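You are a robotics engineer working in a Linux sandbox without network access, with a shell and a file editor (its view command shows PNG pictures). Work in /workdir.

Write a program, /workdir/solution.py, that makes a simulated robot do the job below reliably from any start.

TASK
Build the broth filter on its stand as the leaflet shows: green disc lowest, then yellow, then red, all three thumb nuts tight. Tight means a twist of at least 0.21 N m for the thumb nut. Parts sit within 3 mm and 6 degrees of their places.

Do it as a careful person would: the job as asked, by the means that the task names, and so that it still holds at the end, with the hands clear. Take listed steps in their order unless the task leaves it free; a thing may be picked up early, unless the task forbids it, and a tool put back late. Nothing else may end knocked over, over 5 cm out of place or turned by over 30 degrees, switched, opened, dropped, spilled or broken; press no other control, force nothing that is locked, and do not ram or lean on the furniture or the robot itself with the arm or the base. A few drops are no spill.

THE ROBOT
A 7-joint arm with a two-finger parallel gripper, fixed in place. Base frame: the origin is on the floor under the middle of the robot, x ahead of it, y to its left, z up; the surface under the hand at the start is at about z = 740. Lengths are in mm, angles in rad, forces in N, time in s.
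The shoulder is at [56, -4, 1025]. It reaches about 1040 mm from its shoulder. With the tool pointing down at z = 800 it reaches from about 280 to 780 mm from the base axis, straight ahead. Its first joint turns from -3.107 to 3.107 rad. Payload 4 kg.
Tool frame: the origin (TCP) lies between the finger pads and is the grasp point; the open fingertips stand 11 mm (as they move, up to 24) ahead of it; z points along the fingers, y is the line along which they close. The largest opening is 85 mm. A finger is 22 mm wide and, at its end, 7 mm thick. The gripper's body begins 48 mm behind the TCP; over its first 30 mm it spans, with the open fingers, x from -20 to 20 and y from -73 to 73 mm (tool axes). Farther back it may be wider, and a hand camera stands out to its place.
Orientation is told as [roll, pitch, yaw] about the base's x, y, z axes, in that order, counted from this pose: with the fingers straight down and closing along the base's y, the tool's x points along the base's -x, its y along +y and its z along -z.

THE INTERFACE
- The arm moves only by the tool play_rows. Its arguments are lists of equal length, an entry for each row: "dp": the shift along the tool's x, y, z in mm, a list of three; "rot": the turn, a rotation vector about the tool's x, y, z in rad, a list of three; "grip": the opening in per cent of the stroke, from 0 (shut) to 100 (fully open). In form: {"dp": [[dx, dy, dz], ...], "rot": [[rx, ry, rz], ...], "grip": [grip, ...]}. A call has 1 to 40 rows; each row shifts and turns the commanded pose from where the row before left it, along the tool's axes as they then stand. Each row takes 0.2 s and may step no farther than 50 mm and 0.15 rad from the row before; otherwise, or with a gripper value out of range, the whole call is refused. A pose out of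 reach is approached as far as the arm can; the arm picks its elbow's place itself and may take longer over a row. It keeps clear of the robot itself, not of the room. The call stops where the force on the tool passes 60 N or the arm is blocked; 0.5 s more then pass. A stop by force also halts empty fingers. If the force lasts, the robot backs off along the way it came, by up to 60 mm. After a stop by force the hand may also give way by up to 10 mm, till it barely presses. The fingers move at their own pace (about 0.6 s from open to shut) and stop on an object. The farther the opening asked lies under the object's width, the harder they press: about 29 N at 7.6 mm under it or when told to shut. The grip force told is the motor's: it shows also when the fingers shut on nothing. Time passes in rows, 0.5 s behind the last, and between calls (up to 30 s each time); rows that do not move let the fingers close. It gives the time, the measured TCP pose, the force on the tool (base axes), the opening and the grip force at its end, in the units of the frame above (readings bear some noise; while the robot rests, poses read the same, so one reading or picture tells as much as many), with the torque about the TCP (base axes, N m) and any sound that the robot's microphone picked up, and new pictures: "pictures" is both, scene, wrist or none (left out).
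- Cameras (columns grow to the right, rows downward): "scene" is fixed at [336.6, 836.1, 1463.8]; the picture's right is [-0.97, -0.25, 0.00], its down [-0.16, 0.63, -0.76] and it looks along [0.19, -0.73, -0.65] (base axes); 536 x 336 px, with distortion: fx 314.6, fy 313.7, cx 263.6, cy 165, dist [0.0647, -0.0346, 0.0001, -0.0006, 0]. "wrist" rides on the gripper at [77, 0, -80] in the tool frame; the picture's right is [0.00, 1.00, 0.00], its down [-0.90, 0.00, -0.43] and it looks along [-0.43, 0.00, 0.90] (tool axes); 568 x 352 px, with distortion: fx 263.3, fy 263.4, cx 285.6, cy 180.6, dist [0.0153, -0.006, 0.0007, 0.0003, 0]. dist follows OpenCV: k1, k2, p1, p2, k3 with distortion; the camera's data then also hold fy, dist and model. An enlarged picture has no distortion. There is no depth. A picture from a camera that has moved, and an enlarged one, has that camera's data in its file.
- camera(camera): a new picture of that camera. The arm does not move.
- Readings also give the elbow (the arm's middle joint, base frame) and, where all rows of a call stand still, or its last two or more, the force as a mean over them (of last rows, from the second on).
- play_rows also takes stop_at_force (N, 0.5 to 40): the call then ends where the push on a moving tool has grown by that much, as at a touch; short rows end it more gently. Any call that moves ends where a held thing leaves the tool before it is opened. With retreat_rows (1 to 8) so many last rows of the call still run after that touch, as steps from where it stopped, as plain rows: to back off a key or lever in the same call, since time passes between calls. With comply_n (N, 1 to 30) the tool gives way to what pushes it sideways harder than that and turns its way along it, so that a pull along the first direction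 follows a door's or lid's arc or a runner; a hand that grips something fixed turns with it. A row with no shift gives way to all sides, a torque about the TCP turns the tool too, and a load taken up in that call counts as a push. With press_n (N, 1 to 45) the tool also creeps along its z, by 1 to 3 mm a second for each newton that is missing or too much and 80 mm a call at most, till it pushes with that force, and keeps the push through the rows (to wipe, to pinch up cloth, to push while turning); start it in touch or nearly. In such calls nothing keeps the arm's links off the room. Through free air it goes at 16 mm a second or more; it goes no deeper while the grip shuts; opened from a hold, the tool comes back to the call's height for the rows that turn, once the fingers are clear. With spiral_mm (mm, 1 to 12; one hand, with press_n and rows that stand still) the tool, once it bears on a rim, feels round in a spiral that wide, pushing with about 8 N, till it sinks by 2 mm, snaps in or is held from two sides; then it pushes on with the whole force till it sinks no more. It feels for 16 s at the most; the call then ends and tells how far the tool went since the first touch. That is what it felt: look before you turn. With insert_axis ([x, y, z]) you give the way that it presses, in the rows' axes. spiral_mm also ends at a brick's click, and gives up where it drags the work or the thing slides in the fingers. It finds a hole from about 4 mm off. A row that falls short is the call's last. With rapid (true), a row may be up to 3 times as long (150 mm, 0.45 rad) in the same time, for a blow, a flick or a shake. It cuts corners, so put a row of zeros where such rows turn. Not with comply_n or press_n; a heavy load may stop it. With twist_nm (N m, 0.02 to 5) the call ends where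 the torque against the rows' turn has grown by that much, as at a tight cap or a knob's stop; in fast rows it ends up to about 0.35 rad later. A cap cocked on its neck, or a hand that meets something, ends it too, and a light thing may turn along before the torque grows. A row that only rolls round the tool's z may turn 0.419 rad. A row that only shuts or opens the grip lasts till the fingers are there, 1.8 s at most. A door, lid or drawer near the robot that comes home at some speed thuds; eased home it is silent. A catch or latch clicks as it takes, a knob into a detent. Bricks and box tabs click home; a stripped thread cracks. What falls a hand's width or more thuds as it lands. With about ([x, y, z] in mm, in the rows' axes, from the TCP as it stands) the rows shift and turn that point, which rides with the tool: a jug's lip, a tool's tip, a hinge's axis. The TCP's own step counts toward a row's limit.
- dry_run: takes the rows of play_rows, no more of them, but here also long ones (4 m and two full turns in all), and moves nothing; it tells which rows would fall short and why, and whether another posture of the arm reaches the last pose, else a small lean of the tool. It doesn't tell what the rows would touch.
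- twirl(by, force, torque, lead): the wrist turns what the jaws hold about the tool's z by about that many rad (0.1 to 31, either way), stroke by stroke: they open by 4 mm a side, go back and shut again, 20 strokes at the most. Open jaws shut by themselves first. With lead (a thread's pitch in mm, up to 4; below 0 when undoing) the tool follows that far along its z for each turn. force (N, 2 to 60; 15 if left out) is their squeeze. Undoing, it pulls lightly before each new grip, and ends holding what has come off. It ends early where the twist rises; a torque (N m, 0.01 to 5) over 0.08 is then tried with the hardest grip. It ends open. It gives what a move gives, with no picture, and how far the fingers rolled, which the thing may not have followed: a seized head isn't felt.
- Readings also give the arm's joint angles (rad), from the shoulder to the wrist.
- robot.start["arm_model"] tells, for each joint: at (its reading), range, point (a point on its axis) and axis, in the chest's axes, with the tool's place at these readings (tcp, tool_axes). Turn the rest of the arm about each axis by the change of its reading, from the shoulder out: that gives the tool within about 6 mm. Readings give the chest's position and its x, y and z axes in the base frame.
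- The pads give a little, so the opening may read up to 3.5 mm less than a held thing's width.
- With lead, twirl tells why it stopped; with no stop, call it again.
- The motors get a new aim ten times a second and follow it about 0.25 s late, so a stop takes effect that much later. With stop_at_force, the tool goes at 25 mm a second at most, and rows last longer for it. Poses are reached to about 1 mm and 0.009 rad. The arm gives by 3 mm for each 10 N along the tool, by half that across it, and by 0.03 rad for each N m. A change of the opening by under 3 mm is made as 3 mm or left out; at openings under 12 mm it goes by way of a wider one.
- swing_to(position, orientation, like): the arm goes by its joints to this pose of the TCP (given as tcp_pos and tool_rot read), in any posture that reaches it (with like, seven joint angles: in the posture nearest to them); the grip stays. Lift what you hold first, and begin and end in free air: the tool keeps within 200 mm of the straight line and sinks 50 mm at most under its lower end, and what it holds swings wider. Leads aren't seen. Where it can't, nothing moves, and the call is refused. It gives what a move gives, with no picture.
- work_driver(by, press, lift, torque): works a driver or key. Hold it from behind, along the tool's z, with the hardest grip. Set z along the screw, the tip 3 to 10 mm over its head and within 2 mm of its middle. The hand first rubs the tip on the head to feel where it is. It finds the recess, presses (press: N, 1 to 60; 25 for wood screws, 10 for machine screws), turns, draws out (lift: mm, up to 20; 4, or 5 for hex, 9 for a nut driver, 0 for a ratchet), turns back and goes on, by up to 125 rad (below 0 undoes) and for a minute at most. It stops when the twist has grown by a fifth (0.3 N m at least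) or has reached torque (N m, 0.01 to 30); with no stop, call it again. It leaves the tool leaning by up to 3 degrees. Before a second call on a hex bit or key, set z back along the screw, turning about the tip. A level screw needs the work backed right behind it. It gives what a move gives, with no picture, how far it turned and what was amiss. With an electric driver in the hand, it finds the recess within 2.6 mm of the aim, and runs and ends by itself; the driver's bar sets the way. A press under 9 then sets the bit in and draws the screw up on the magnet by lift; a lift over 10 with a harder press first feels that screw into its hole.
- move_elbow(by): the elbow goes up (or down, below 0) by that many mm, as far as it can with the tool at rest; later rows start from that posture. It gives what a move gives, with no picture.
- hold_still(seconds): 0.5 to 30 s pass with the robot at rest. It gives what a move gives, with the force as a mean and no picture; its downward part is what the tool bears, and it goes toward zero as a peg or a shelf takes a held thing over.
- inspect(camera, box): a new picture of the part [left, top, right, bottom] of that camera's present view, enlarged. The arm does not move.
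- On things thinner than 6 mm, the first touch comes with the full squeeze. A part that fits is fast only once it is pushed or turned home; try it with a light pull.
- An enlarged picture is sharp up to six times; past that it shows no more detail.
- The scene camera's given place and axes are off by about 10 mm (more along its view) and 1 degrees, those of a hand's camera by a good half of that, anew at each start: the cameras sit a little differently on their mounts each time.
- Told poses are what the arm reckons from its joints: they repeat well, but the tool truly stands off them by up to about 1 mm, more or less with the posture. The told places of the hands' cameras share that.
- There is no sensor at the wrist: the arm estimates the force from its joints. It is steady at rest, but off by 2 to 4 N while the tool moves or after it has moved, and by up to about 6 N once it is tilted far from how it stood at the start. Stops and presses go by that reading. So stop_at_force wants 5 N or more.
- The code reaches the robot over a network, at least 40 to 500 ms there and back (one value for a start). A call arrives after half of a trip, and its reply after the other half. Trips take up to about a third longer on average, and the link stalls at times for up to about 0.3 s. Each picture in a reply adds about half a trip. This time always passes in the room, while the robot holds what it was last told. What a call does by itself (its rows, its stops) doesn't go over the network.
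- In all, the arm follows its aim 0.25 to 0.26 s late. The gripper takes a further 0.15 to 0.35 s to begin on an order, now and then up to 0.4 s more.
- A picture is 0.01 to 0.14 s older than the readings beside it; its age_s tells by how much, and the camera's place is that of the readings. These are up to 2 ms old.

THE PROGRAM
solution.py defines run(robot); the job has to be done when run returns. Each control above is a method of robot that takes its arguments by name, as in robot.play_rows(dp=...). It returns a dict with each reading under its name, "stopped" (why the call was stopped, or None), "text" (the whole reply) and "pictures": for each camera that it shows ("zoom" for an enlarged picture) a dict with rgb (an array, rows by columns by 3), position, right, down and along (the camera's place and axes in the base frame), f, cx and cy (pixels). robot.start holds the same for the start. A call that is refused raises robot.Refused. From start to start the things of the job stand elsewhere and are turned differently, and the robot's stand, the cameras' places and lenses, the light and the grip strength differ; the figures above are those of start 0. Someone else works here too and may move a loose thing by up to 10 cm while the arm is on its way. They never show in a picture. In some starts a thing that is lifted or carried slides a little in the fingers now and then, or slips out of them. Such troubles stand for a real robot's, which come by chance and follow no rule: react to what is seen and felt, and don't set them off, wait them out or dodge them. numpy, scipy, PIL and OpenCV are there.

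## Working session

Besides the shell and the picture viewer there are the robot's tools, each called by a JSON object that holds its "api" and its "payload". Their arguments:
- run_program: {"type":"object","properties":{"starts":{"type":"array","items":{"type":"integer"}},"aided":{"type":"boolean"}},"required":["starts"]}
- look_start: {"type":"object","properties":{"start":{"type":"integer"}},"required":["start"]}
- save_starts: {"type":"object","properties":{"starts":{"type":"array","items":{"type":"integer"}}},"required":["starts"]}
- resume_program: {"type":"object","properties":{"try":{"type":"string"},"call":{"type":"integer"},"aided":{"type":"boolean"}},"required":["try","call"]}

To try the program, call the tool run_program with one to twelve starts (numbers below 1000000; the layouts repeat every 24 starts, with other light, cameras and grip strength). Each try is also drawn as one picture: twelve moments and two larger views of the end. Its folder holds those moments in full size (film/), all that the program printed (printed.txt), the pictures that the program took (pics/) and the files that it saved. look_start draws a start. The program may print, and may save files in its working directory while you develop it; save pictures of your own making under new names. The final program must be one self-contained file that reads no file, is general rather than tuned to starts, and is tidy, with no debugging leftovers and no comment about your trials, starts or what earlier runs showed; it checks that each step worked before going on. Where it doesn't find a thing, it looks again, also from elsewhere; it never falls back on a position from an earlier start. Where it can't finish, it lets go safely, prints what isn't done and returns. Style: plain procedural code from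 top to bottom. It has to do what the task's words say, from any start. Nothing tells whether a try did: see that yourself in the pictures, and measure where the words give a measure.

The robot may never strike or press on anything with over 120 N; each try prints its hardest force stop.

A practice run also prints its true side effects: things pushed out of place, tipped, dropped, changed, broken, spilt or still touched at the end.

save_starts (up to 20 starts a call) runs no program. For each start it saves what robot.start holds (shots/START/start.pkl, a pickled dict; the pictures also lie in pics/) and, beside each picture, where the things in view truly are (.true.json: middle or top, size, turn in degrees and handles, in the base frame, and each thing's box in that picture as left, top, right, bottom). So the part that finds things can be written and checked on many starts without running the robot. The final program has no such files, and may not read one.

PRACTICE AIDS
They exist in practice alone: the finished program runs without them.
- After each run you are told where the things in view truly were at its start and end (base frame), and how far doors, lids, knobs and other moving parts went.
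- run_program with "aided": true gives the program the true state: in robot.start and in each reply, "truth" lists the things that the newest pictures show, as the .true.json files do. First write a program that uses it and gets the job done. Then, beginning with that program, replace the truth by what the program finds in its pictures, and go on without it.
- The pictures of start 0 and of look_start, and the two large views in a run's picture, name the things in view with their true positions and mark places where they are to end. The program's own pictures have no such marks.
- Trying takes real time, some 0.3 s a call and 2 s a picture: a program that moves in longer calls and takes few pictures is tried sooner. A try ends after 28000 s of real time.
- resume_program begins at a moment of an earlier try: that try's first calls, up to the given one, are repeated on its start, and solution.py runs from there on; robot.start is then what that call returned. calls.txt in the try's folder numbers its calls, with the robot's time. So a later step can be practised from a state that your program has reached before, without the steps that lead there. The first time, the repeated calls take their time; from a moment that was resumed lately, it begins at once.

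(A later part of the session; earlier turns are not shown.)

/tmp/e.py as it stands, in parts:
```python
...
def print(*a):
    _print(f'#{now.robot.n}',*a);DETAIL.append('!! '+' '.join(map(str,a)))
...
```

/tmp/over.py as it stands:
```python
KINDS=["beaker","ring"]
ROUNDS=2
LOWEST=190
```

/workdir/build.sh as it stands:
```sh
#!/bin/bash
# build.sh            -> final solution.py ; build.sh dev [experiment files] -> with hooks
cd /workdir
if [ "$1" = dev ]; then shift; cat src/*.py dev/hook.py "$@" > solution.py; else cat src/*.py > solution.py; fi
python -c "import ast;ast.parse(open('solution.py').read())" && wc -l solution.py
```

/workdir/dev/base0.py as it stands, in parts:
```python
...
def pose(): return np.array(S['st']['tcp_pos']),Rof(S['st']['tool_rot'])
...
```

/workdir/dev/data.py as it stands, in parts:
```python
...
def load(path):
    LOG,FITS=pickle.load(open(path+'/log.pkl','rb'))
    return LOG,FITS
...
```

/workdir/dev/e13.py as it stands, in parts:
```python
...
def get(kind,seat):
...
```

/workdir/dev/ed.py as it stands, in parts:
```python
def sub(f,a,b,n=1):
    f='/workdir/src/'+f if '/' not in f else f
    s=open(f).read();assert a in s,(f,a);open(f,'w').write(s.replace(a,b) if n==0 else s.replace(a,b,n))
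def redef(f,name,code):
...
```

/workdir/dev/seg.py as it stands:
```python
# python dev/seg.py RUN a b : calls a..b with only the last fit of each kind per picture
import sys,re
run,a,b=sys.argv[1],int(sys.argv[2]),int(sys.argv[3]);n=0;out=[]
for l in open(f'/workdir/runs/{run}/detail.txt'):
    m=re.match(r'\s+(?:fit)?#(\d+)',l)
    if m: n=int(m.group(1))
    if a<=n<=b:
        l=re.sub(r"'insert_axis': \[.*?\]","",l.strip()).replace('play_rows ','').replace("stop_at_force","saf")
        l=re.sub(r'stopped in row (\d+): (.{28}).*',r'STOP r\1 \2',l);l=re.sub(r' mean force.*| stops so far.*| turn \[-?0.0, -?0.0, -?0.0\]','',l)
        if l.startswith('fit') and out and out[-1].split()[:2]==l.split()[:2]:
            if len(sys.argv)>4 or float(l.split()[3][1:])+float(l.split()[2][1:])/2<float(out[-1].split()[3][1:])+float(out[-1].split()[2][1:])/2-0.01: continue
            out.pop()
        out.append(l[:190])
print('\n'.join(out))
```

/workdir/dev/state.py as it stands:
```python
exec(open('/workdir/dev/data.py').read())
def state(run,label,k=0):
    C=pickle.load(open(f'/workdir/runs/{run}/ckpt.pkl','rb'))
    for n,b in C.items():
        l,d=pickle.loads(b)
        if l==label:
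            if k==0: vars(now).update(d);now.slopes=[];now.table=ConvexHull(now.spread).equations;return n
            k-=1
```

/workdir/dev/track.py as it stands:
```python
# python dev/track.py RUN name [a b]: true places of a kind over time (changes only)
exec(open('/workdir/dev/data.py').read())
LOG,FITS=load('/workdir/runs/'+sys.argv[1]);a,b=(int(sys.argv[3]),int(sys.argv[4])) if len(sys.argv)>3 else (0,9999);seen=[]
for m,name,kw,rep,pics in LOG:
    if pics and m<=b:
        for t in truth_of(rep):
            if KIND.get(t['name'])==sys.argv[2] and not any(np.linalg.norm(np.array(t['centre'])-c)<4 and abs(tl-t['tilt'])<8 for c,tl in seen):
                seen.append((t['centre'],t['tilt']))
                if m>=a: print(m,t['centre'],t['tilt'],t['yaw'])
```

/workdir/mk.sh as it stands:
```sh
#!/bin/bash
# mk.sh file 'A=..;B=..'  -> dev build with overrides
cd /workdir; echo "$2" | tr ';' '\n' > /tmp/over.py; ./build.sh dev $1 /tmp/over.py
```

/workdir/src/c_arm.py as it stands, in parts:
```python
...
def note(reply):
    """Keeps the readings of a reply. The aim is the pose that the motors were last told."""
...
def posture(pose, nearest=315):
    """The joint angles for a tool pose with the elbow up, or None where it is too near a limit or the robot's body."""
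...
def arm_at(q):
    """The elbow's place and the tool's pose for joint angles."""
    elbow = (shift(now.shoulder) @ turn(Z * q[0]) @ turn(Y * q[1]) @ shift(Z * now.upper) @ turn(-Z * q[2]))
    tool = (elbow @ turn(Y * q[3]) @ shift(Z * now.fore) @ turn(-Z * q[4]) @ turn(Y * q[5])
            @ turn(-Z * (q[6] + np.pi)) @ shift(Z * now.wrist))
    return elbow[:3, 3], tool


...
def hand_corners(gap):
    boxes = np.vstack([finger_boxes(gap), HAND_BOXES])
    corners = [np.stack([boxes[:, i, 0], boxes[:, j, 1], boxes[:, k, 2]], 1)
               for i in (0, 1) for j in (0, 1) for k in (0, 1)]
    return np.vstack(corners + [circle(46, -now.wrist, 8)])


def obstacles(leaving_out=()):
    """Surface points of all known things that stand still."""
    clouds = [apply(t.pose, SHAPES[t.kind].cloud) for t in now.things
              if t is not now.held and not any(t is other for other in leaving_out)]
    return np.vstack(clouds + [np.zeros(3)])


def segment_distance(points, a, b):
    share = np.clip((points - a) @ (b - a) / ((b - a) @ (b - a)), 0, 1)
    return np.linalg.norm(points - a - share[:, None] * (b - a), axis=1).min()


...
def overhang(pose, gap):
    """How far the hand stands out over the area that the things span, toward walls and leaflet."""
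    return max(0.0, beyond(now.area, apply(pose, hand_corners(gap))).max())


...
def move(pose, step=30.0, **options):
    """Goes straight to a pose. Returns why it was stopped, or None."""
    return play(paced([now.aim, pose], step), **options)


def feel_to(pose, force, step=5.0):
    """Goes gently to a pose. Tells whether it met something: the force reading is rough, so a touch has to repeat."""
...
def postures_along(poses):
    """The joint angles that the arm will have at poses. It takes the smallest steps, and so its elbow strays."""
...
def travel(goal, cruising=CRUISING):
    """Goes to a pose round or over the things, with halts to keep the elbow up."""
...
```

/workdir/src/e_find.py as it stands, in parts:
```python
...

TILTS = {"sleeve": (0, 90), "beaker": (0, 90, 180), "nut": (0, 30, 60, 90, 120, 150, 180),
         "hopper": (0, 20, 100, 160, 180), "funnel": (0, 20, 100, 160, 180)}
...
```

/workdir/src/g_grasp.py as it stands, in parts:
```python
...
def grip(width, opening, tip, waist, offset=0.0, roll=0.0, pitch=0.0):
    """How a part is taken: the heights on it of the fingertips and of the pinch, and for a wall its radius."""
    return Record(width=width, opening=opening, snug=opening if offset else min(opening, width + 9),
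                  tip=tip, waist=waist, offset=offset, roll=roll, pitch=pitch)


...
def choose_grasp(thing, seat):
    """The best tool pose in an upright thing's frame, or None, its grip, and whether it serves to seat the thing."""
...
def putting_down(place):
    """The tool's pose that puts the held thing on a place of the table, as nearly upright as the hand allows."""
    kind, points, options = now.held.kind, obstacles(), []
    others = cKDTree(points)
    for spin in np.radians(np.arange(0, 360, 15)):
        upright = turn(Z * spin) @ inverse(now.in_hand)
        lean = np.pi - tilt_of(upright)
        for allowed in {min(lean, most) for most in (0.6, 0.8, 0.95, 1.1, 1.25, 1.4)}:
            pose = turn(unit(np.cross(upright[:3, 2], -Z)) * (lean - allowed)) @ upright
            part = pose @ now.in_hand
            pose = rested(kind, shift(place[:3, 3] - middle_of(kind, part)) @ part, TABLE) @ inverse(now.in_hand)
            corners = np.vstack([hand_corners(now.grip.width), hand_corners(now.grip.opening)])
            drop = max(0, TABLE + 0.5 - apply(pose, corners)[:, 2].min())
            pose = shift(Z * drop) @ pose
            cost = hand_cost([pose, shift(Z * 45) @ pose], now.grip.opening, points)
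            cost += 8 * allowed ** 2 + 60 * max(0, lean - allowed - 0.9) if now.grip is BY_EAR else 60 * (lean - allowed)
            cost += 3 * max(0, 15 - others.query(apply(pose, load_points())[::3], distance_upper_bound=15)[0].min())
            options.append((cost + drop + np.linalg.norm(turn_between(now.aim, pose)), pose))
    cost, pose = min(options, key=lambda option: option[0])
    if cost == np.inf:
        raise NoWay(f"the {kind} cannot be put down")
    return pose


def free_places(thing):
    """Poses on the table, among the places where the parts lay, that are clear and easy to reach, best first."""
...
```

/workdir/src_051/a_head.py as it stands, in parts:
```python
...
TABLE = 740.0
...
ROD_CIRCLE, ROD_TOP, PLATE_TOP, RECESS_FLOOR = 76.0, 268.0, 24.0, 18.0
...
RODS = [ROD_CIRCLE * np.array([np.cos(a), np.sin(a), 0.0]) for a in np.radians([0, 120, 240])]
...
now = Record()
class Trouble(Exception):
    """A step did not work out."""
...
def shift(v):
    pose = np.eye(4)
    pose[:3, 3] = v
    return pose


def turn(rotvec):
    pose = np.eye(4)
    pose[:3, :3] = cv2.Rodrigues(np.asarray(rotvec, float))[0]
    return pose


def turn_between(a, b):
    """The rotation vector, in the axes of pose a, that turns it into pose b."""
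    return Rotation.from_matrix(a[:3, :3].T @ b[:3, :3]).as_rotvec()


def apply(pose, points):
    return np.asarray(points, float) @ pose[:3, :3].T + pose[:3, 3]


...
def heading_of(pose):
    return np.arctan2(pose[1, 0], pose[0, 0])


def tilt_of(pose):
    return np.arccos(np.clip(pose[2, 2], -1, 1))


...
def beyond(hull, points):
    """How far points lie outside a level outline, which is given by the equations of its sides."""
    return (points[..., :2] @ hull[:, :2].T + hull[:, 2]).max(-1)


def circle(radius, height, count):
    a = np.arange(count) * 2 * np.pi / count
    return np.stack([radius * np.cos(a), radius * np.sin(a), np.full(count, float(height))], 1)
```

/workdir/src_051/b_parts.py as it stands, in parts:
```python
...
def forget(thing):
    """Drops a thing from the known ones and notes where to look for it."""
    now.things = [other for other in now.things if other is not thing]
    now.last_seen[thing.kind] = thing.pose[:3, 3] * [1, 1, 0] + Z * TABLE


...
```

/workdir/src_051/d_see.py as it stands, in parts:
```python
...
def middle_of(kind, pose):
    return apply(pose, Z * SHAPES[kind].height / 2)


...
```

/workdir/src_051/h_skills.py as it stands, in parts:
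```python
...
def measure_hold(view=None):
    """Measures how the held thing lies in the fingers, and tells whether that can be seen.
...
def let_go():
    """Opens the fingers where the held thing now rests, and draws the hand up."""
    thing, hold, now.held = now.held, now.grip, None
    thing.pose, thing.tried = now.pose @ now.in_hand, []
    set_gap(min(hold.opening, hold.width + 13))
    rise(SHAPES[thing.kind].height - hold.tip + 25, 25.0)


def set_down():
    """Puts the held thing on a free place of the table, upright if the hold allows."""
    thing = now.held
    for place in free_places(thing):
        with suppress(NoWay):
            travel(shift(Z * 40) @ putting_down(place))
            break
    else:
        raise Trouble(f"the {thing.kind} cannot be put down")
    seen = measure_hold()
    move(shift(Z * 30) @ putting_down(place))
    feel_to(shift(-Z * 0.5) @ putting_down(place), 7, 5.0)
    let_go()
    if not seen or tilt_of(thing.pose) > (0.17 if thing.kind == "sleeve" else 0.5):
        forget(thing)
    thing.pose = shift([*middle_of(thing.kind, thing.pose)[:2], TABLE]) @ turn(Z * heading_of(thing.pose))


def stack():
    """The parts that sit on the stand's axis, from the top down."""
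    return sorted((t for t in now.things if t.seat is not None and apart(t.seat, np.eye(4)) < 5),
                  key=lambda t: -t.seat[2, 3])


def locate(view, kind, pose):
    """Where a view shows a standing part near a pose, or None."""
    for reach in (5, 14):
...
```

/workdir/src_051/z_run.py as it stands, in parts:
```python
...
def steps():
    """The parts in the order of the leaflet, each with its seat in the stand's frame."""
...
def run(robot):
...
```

```bash
cd /workdir && python dev/track.py 052_start72 stand | head -5; python dev/seg.py 052_start72 112 124 | grep -v "^fit" | cut -c1-200; echo; python dev/track.py 052_start63 beaker | head -20; grep -n "STOP\|stopped\|leant" runs/052_start63/detail.txt | grep -v "force on the tool changed" | cut -c1-220 | head; python dev/seg.py 052_start63 140 162 | grep -v "^fit" | cut -c1-170
```

```text
0 [581.0, 57.0, 874.0] 0 -178.0
127 [557.0, 33.0, 874.0] 0 164.0
#112 t278.2 n22  p[518.1, -41.7, 949.2] F[-1.1, -0.8, 3.5] g76.0 q3=0.065
study beaker [587.2, 38.9, 796.0] tilt 90 True true [([586.0, 40.0, 796.0], [759.0, 834.0], 90)]
#114 t290.4 n17  p[610.0, 38.7, 887.5] F[0.8, -0.4, 2.0] g73.2 q3=0.335
#116 t292.5 n3  p[610.8, 38.2, 855.6] F[1.2, -0.8, 3.2] g73.2 q3=0.347
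#118 t296.1 n11 {'saf': 9} p[610.5, 38.3, 805.7] F[0.4, -0.2, 1.8] g73.2 q3=0.321
#119 t298.1 n1  p[610.7, 38.5, 806.1] F[0.4, -0.2, 2.6] g64.0 q3=0.321
#120 t299.7 n4  p[611.1, 38.6, 841.1] F[0.0, -1.2, -1.1] g64.0 q3=0.333
#122 t309.6 n30  p[474.5, -170.8, 888.2] F[2.4, -1.2, 0.8] g64.0 q3=-0.192 the forearm leant on something, up to 70 N |
!! beaker the arm was stopped on its way (STOP r30 the arm was blocked; the com
#123 t310.7 n1  p[474.2, -170.4, 908.6] F[-1.1, -1.4, -0.2] g64.0 q3=-0.201
#124 t316.1 n22  p[459.4, -160.9, 964.4] F[1.4, -2.0, 0.1] g64.0 q3=0.618

0 [393.0, 687.0, 781.0] 0 -148.0
67 [393.0, 687.0, 815.0] 0 -148.0
69 [361.0, 640.0, 821.0] 0 -148.0
75 [361.0, 639.0, 781.0] 0 -148.0
81 [360.0, 639.0, 816.0] 0 -148.0
85 [233.0, 552.0, 782.0] 70 -68.0
160 [233.0, 553.0, 817.0] 70 -68.0
165 [294.0, 557.0, 782.0] 70 -106.0
239 [293.0, 557.0, 817.0] 70 -105.0
241 [225.0, 579.0, 822.0] 1 -118.0
248 [215.0, 585.0, 789.0] 23 -117.0
900 [216.0, 594.0, 789.0] 21 -118.0
927 [211.0, 600.0, 790.0] 24 -119.0
929 [204.0, 604.0, 781.0] 0 -118.0
935 [187.0, 611.0, 781.0] 0 -117.0
282:   #161 t389.3 play_rows n28  p[209.7, 527.9, 917.4] F[0.9, 0.7, -1.0] g21.4 q3=-0.028 heard: thud | stopped in row 7: the held thing left the tool; the commanded pose is now the measured one
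890:   #930 t1969.2 play_rows n8  p[284.6, 565.4, 780.2] F[0.4, 0.6, 0.1] g85.0 q3=-0.009 stops so far: 1, the hardest at 67 N | stopped in row 7: the force on the tool passed its limit at 67 N (the readings are from aft
907:   #936 t1982.0 play_rows n10  p[225.5, 610.7, 799.6] F[0.6, -0.1, -0.1] g21.1 q3=0.058 stops so far: 1, the hardest at 67 N | stopped in row 10: the held thing left the tool; the commanded pose is now the measured o
908:!! STOPPED the ring is not in the fingers
#141 t332.9 n19  p[289.3, 564.1, 908.4] F[0.4, -1.0, 0.1] g76.0 q3=-0.572
study beaker [232.2, 551.8, 782.1] tilt 71 True true [([233.0, 552.0, 782.0], [726.0, 838.0], 70)]
lies [([233.0, 552.0, 782.0], 70)]
#143 t346.3 n34  p[218.6, 566.9, 918.4] F[0.7, -1.5, -1.4] g76.0 q3=0.435
#145 t351.5 n18  p[227.3, 532.9, 918.1] F[1.0, -0.9, -1.8] g76.0 q3=-0.152
#147 t355.9 n14  p[278.6, 569.6, 906.3] F[0.8, 0.0, -0.6] g76.0 q3=-0.588
#148 t358.5 swing_to n0  p[277.6, 569.8, 906.3] F[0.4, -0.2, -1.2] g76.0 q3=-0.042
#149 t360.4 n5  p[289.1, 564.8, 906.9] F[0.0, -0.3, 0.2] g76.0 q3=-0.155
study beaker [232.1, 551.7, 781.9] tilt 71 True true [([233.0, 552.0, 782.0], [726.0, 838.0], 70)]
#151 t371.4 n22  p[212.3, 527.8, 929.3] F[1.5, 0.1, -0.5] g73.3 q3=0.592
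#152 t374.2 swing_to n0  p[212.8, 528.0, 929.1] F[0.4, 1.9, -0.5] g73.3 q3=-0.003
#153 t375.7 n3  p[207.8, 525.6, 877.0] F[0.7, 0.1, -1.1] g73.3 q3=0.035
#155 t378.0 n3  p[207.6, 525.1, 845.0] F[2.0, 0.6, 0.0] g73.3 q3=0.051
#157 t382.0 n12 {'saf': 9} p[218.2, 535.6, 797.6] F[0.5, 1.5, -0.2] g73.3 q3=0.065
#158 t384.1 n1  p[218.0, 535.5, 798.0] F[0.6, 1.0, -1.0] g63.6 q3=0.066
#159 t385.8 n4  p[218.1, 535.9, 833.0] F[0.8, 0.0, -2.9] g63.6 q3=0.045
#161 t389.3 n28  p[209.7, 527.9, 917.4] F[0.9, 0.7, -1.0] g21.4 q3=-0.028 heard: thud | STOP r7 the held thing left the tool
!! beaker the beaker is not in the fingers
#162 t391.0 n1  p[209.7, 528.1, 917.3] F[1.7, -0.3, -1.5] g30.0 q3=-0.028
```

```bash
cd /workdir && cat > dev/t_lean.py <<'E'
exec(open('/workdir/dev/state.py').read())
for run,label,calls in(('052_start72','beaker1',(120,122)),('043_start47',None,(502,504,505))):
    LOG,_=load('/workdir/runs/'+run)
    C=pickle.load(open(f'/workdir/runs/{run}/ckpt.pkl','rb'));vars(now).update(pickle.loads(C[max(n for n in C if n<=calls[0])])[1])
    rods=apply(now.stand.pose,np.array(RODS)+Z*ROD_TOP);print(rods.round())
    pts=obstacles()
    for n,name,kw,rep,_ in LOG:
        if n in calls:
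            note(rep);q=now.joints;e,t=arm_at(q);w=apply(now.pose,-Z*now.wrist)
            print(n,q.round(2),'elbow',e.round(),rep['elbow'],'wrist',w.round(),'fore',round(segment_distance(pts,e,w)),'wristseg',round(segment_distance(pts,w,apply(now.pose,-Z*200))),'slant',round(np.pi-tilt_of(now.pose),2))
            qn=posture(now.pose,200);print('   nominal',None if qn is None else round(segment_distance(pts,arm_at(qn)[0],w)))
            if name=='play_rows' and n==122:
                print(len(kw['dp']),rep['text'][-300:])
        if n==calls[-1]-2 and run[0:3]=='052': p0=now.pose.copy();q0=now.joints.copy()
        if n==122 and run[0:3]=='052':
            rows=[];p=p0
            for dp,r in zip(kw['dp'],kw['rot']): p=p@shift(dp)@turn(r);rows.append(p)
            now.joints=q0
            for p,q in list(zip(rows,postures_along(rows)))[::2]:
                w=apply(p,-Z*now.wrist);qn=posture(p,200);print('     ',p[:3,3].round(),w.round(),q[2].round(2),round(segment_distance(pts,arm_at(q)[0],w)),qn is not None and round(segment_distance(pts,arm_at(qn)[0],w)))
E
python dev/t_lean.py
```

```text
[[ 584.   -5. 1008.]
 [ 645.  111. 1008.]
 [ 514.  106. 1008.]]
120 [ 0.26  0.78  0.33  1.41 -0.28  1.    0.11] elbow [ 346.   75. 1324.] [349.0, 69.1, 1323.0] wrist [ 610.   39. 1151.] fore 151 wristseg 58 slant 0.0
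   nominal 151
122 [-0.87  1.13 -0.19  1.08 -0.5   1.84  2.51] elbow [ 306. -290. 1205.] [302.1, -293.1, 1206.1] wrist [ 510. -446. 1026.] fore 205 wristseg 141 slant 1.11
   nominal 205
30 
joints allow a turn about the tool's z of: [5.76, -1.571]
the forearm leant on something, up to 70 N
chest position: [-0.0, 0.1, 1024.8]
chest axes: [[1.0, 0.0, 0.0], [0.0, 1.0, 0.0], [0.0, 0.0, 1.0]]
stops so far: 1
stopped in row 30: the arm was blocked; the commanded pose is now the measured one
      [603.  38. 860.] [ 602.   39. 1170.] 0.34 168 168
      [570.  36. 937.] [ 569.   36. 1247.] 0.37 242 242
      [ 536.   34. 1014.] [ 536.   34. 1324.] 0.4 321 321
      [ 507.   13. 1040.] [ 527.    2. 1348.] 0.38 345 345
      [ 480.  -18. 1025.] [ 534.  -57. 1327.] 0.33 327 327
      [ 453.  -43. 1016.] [ 532. -116. 1307.] 0.28 322 322
      [ 429.  -62. 1013.] [ 522. -173. 1286.] 0.23 329 329
      [ 408.  -77. 1014.] [ 505. -227. 1267.] 0.18 347 347
      [ 390.  -90. 1019.] [ 482. -277. 1248.] 0.13 373 373
      [ 375. -102. 1026.] [ 455. -322. 1230.] 0.08 394 394
      [ 363. -115. 1036.] [ 423. -362. 1212.] 0.03 376 376
      [ 351. -128. 1047.] [ 389. -397. 1195.] -0.02 361 361
      [ 384. -148. 1003.] [ 415. -422. 1144.] -0.04 315 315
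      [ 433. -171.  938.] [ 464. -444. 1079.] -0.05 257 257
      [ 482. -193.  874.] [ 513. -467. 1015.] -0.05 205 205
[[ 505.  319. 1008.]
 [ 377.  288. 1008.]
 [ 468.  193. 1008.]]
502 [ 0.62  1.32  0.73  0.89 -0.02  1.72 -2.26] elbow [ 392.  236. 1130.] [397.0, 230.9, 1126.0] wrist [682. 241. 995.] fore 57 wristseg 166 slant 0.94
   nominal 101
504 [ 0.61  1.32  0.72  0.89 -0.03  1.71 -2.27] elbow [ 393.  235. 1127.] [398.1, 229.9, 1123.0] wrist [682. 240. 990.] fore 54 wristseg 166 slant 0.92
   nominal 99
505 [ 0.61  1.32  0.72  0.88 -0.04  1.71 -2.27] elbow [ 393.  234. 1130.] [398.0, 229.0, 1126.0] wrist [684. 241. 995.] fore 58 wristseg 169 slant 0.91
   nominal 102
```

```bash
cd /workdir && python - <<'E'
exec(open('/workdir/dev/ed.py').read())
sub('c_arm.py','circle(46, -now.wrist, 8)','circle(62, -now.wrist, 8)')
sub('e_find.py','"beaker": (0, 90, 180)','"beaker": (0, 20, 90, 160, 180)')
sub('g_grasp.py','''            options.append((cost + drop + np.linalg.norm(turn_between(now.aim, pose)), pose))
''','''            cost += drop + 0.3 * overhang(pose, now.grip.opening)
            options.append((cost + np.linalg.norm(turn_between(now.aim, pose)), pose))
''')
redef('h_skills.py','set_down','''
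def set_down():
    """Puts the held thing on a free place of the table, upright if the hold allows.

    Places at which the hand stays well clear of the walls come first, and one that is felt to be taken is left.
    """
    thing, first = now.held, True
    for allowed, place in product((10, np.inf), free_places(thing)):
        with suppress(NoWay):
            pose = putting_down(place)
            if overhang(pose, now.grip.opening) < allowed:
                travel(shift(Z * 40) @ pose)
                seen, pose = measure_hold(), putting_down(place)
                move(shift(Z * 30) @ pose)
                feel_to(shift(-Z * 0.5) @ pose, 7, 5.0)
                if not (first and seen and now.pose[2, 3] > pose[2, 3] + 6):
                    break
                first = False
                move(shift(Z * 40) @ pose)
    else:
        raise Trouble(f"the {thing.kind} cannot be put down")
    let_go()
    if not seen or tilt_of(thing.pose) > (0.17 if thing.kind == "sleeve" else 0.5):
        forget(thing)
    thing.pose = shift([*middle_of(thing.kind, thing.pose)[:2], TABLE]) @ turn(Z * heading_of(thing.pose))
''')
E
cat > dev/t_q3.py <<'E'
exec(open('/workdir/dev/data.py').read())
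for d in sorted(glob.glob('/workdir/runs/'+sys.argv[1])):
    LOG,_=load(d);q=np.abs([r['joint angles'][2] for n,name,kw,r,_ in LOG if 'joint angles' in r and name!='swing_to'])
    print(d[-7:],'max q3 %.2f'%q.max(),'>0.7:',(q>0.7).sum(),'swings',sum(l[1]=='swing_to' for l in LOG),'leant',sum('leant' in l[3].get('text','') for l in LOG),'refused',open(d+'/detail.txt').read().count('REFUSED'))
E
python dev/t_q3.py '052_*'; cat > dev/t_picks.py <<'E'
# grasp choices for all parts of the saved surveys
exec(open('/workdir/dev/state.py').read())
import os
for d in sorted(glob.glob('/workdir/runs/051_*')+glob.glob('/workdir/runs/046_*')):
    state(os.path.basename(d),0);out=[]
    for t in [t for t in now.things if t.kind in('washer','nut','sleeve')]:
        if tilt_of(t.pose)>0.01 or beyond(now.area,t.pose[:3,3])<-45: continue
        g,h,s=choose_grasp(t,dict(steps())[t.kind])
        out.append(f"{t.kind[0]} none" if g is None else f"{t.kind[0]}{np.pi-tilt_of(t.pose@g):.2f}{'+' if s else '-'}{overhang(t.pose@g,h.opening):.0f}")
    print(d[-2:],*out,end=' | ')
E
python dev/t_picks.py; echo; sed -i 's/circle(62, -now.wrist/circle(46, -now.wrist/' src/c_arm.py; python dev/t_picks.py; sed -i 's/circle(46, -now.wrist/circle(62, -now.wrist/' src/c_arm.py
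```

```text
start57 max q3 0.69 >0.7: 0 swings 28 leant 0 refused 0
start58 max q3 0.64 >0.7: 0 swings 18 leant 0 refused 0
start63 max q3 0.74 >0.7: 1 swings 45 leant 0 refused 5
start69 max q3 0.73 >0.7: 1 swings 24 leant 0 refused 0
start70 max q3 0.78 >0.7: 2 swings 22 leant 0 refused 0
start72 max q3 0.66 >0.7: 0 swings 18 leant 1 refused 0
57 w0.00+23 w0.28+45 n0.00+47 n0.00+46 | 58 s0.70+16 w0.00+26 w0.14+39 n0.00+48 n0.14-38 | 59 s0.70+30 s0.70+21 w0.14+32 n0.14-30 | 60 s0.70+26 w0.14+41 w0.28+20 n0.00+23 n0.28-55 | 61 s0.56+27 s0.70+26 n0.00+49 n0.00+55 | 62 s0.70+28 s0.84+0 s0.56+33 n0.00+22 w0.28+40 n0.00+48 | 63 n0.00+45 w0.14+47 n0.00+42 n0.00+47 | 64 w0.14+40 n0.28-36 | 65 s0.70+21 w0.14+37 n0.14-30 n0.00+45 | 66 s0.70+25 w0.00+50 n0.00+48 n0.00+47 | 67 w0.14+31 w0.28+21 n0.28-55 | 68 w0.14+32 n0.28-32 | 69 s0.70+30 w0.14+24 w0.14+33 n0.00+48 w0.00+17 | 70 w0.45-47 w0.14+32 | 71 w0.28+17 n0.00+47 n0.28-40 n0.14-27 | 72 w0.14+45 w0.14+49 w0.14+40 | 73 n0.00+47 n0.00+45 w0.28+33 | 74 w0.00+51 w0.28+19 n0.00+45 w0.28+52 n0.14-27 | 75 s0.70+32 w0.14+33 n0.00+49 | 76 s0.70+15 w0.14+33 n0.00+47 n0.00+46 n0.14-34 | 
57 w0.00+22 w0.28+45 n0.00+42 n0.00+42 | 58 s0.70+33 w0.00+26 w0.14+39 n0.00+44 n0.14-38 | 59 s0.70+18 s0.70+21 w0.14+32 n0.14-30 | 60 s0.70+26 w0.14+41 w0.28+20 n0.00+18 n0.28-55 | 61 s0.70+21 s0.70+14 n0.00+43 n0.00+55 | 62 s0.70+14 s0.84+0 s0.56+32 n0.00+15 w0.28+40 n0.00+43 | 63 n0.00+42 w0.14+47 n0.00+38 n0.00+43 | 64 w0.14+40 n0.28-36 | 65 s0.70+21 w0.14+37 n0.14-30 n0.00+43 | 66 s0.70+25 w0.00+46 n0.00+43 n0.00+44 | 67 w0.14+31 w0.28+21 n0.28-55 | 68 w0.14+32 n0.28-32 | 69 s0.70+16 w0.00+34 w0.14+33 n0.00+43 w0.00+10 | 70 w0.45-47 w0.14+32 | 71 w0.28+17 n0.00+42 n0.28-40 n0.14-27 | 72 w0.00+46 w0.00+46 w0.14+40 | 73 n0.00+43 n0.00+42 w0.28+33 |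 74 w0.00+48 w0.28+19 n0.00+42 w0.28+52 n0.14-27 | 75 s0.70+24 w0.14+33 n0.00+43 | 76 s0.70+29 w0.14+33 n0.00+43 n0.00+43 n0.14-34 | 
```

```bash
cd /workdir; ./mk.sh dev/e12.py 'DROPS=0' && tail -1 solution.py; cp -r src src_053
```

```text
2545 solution.py
DROPS=0
```

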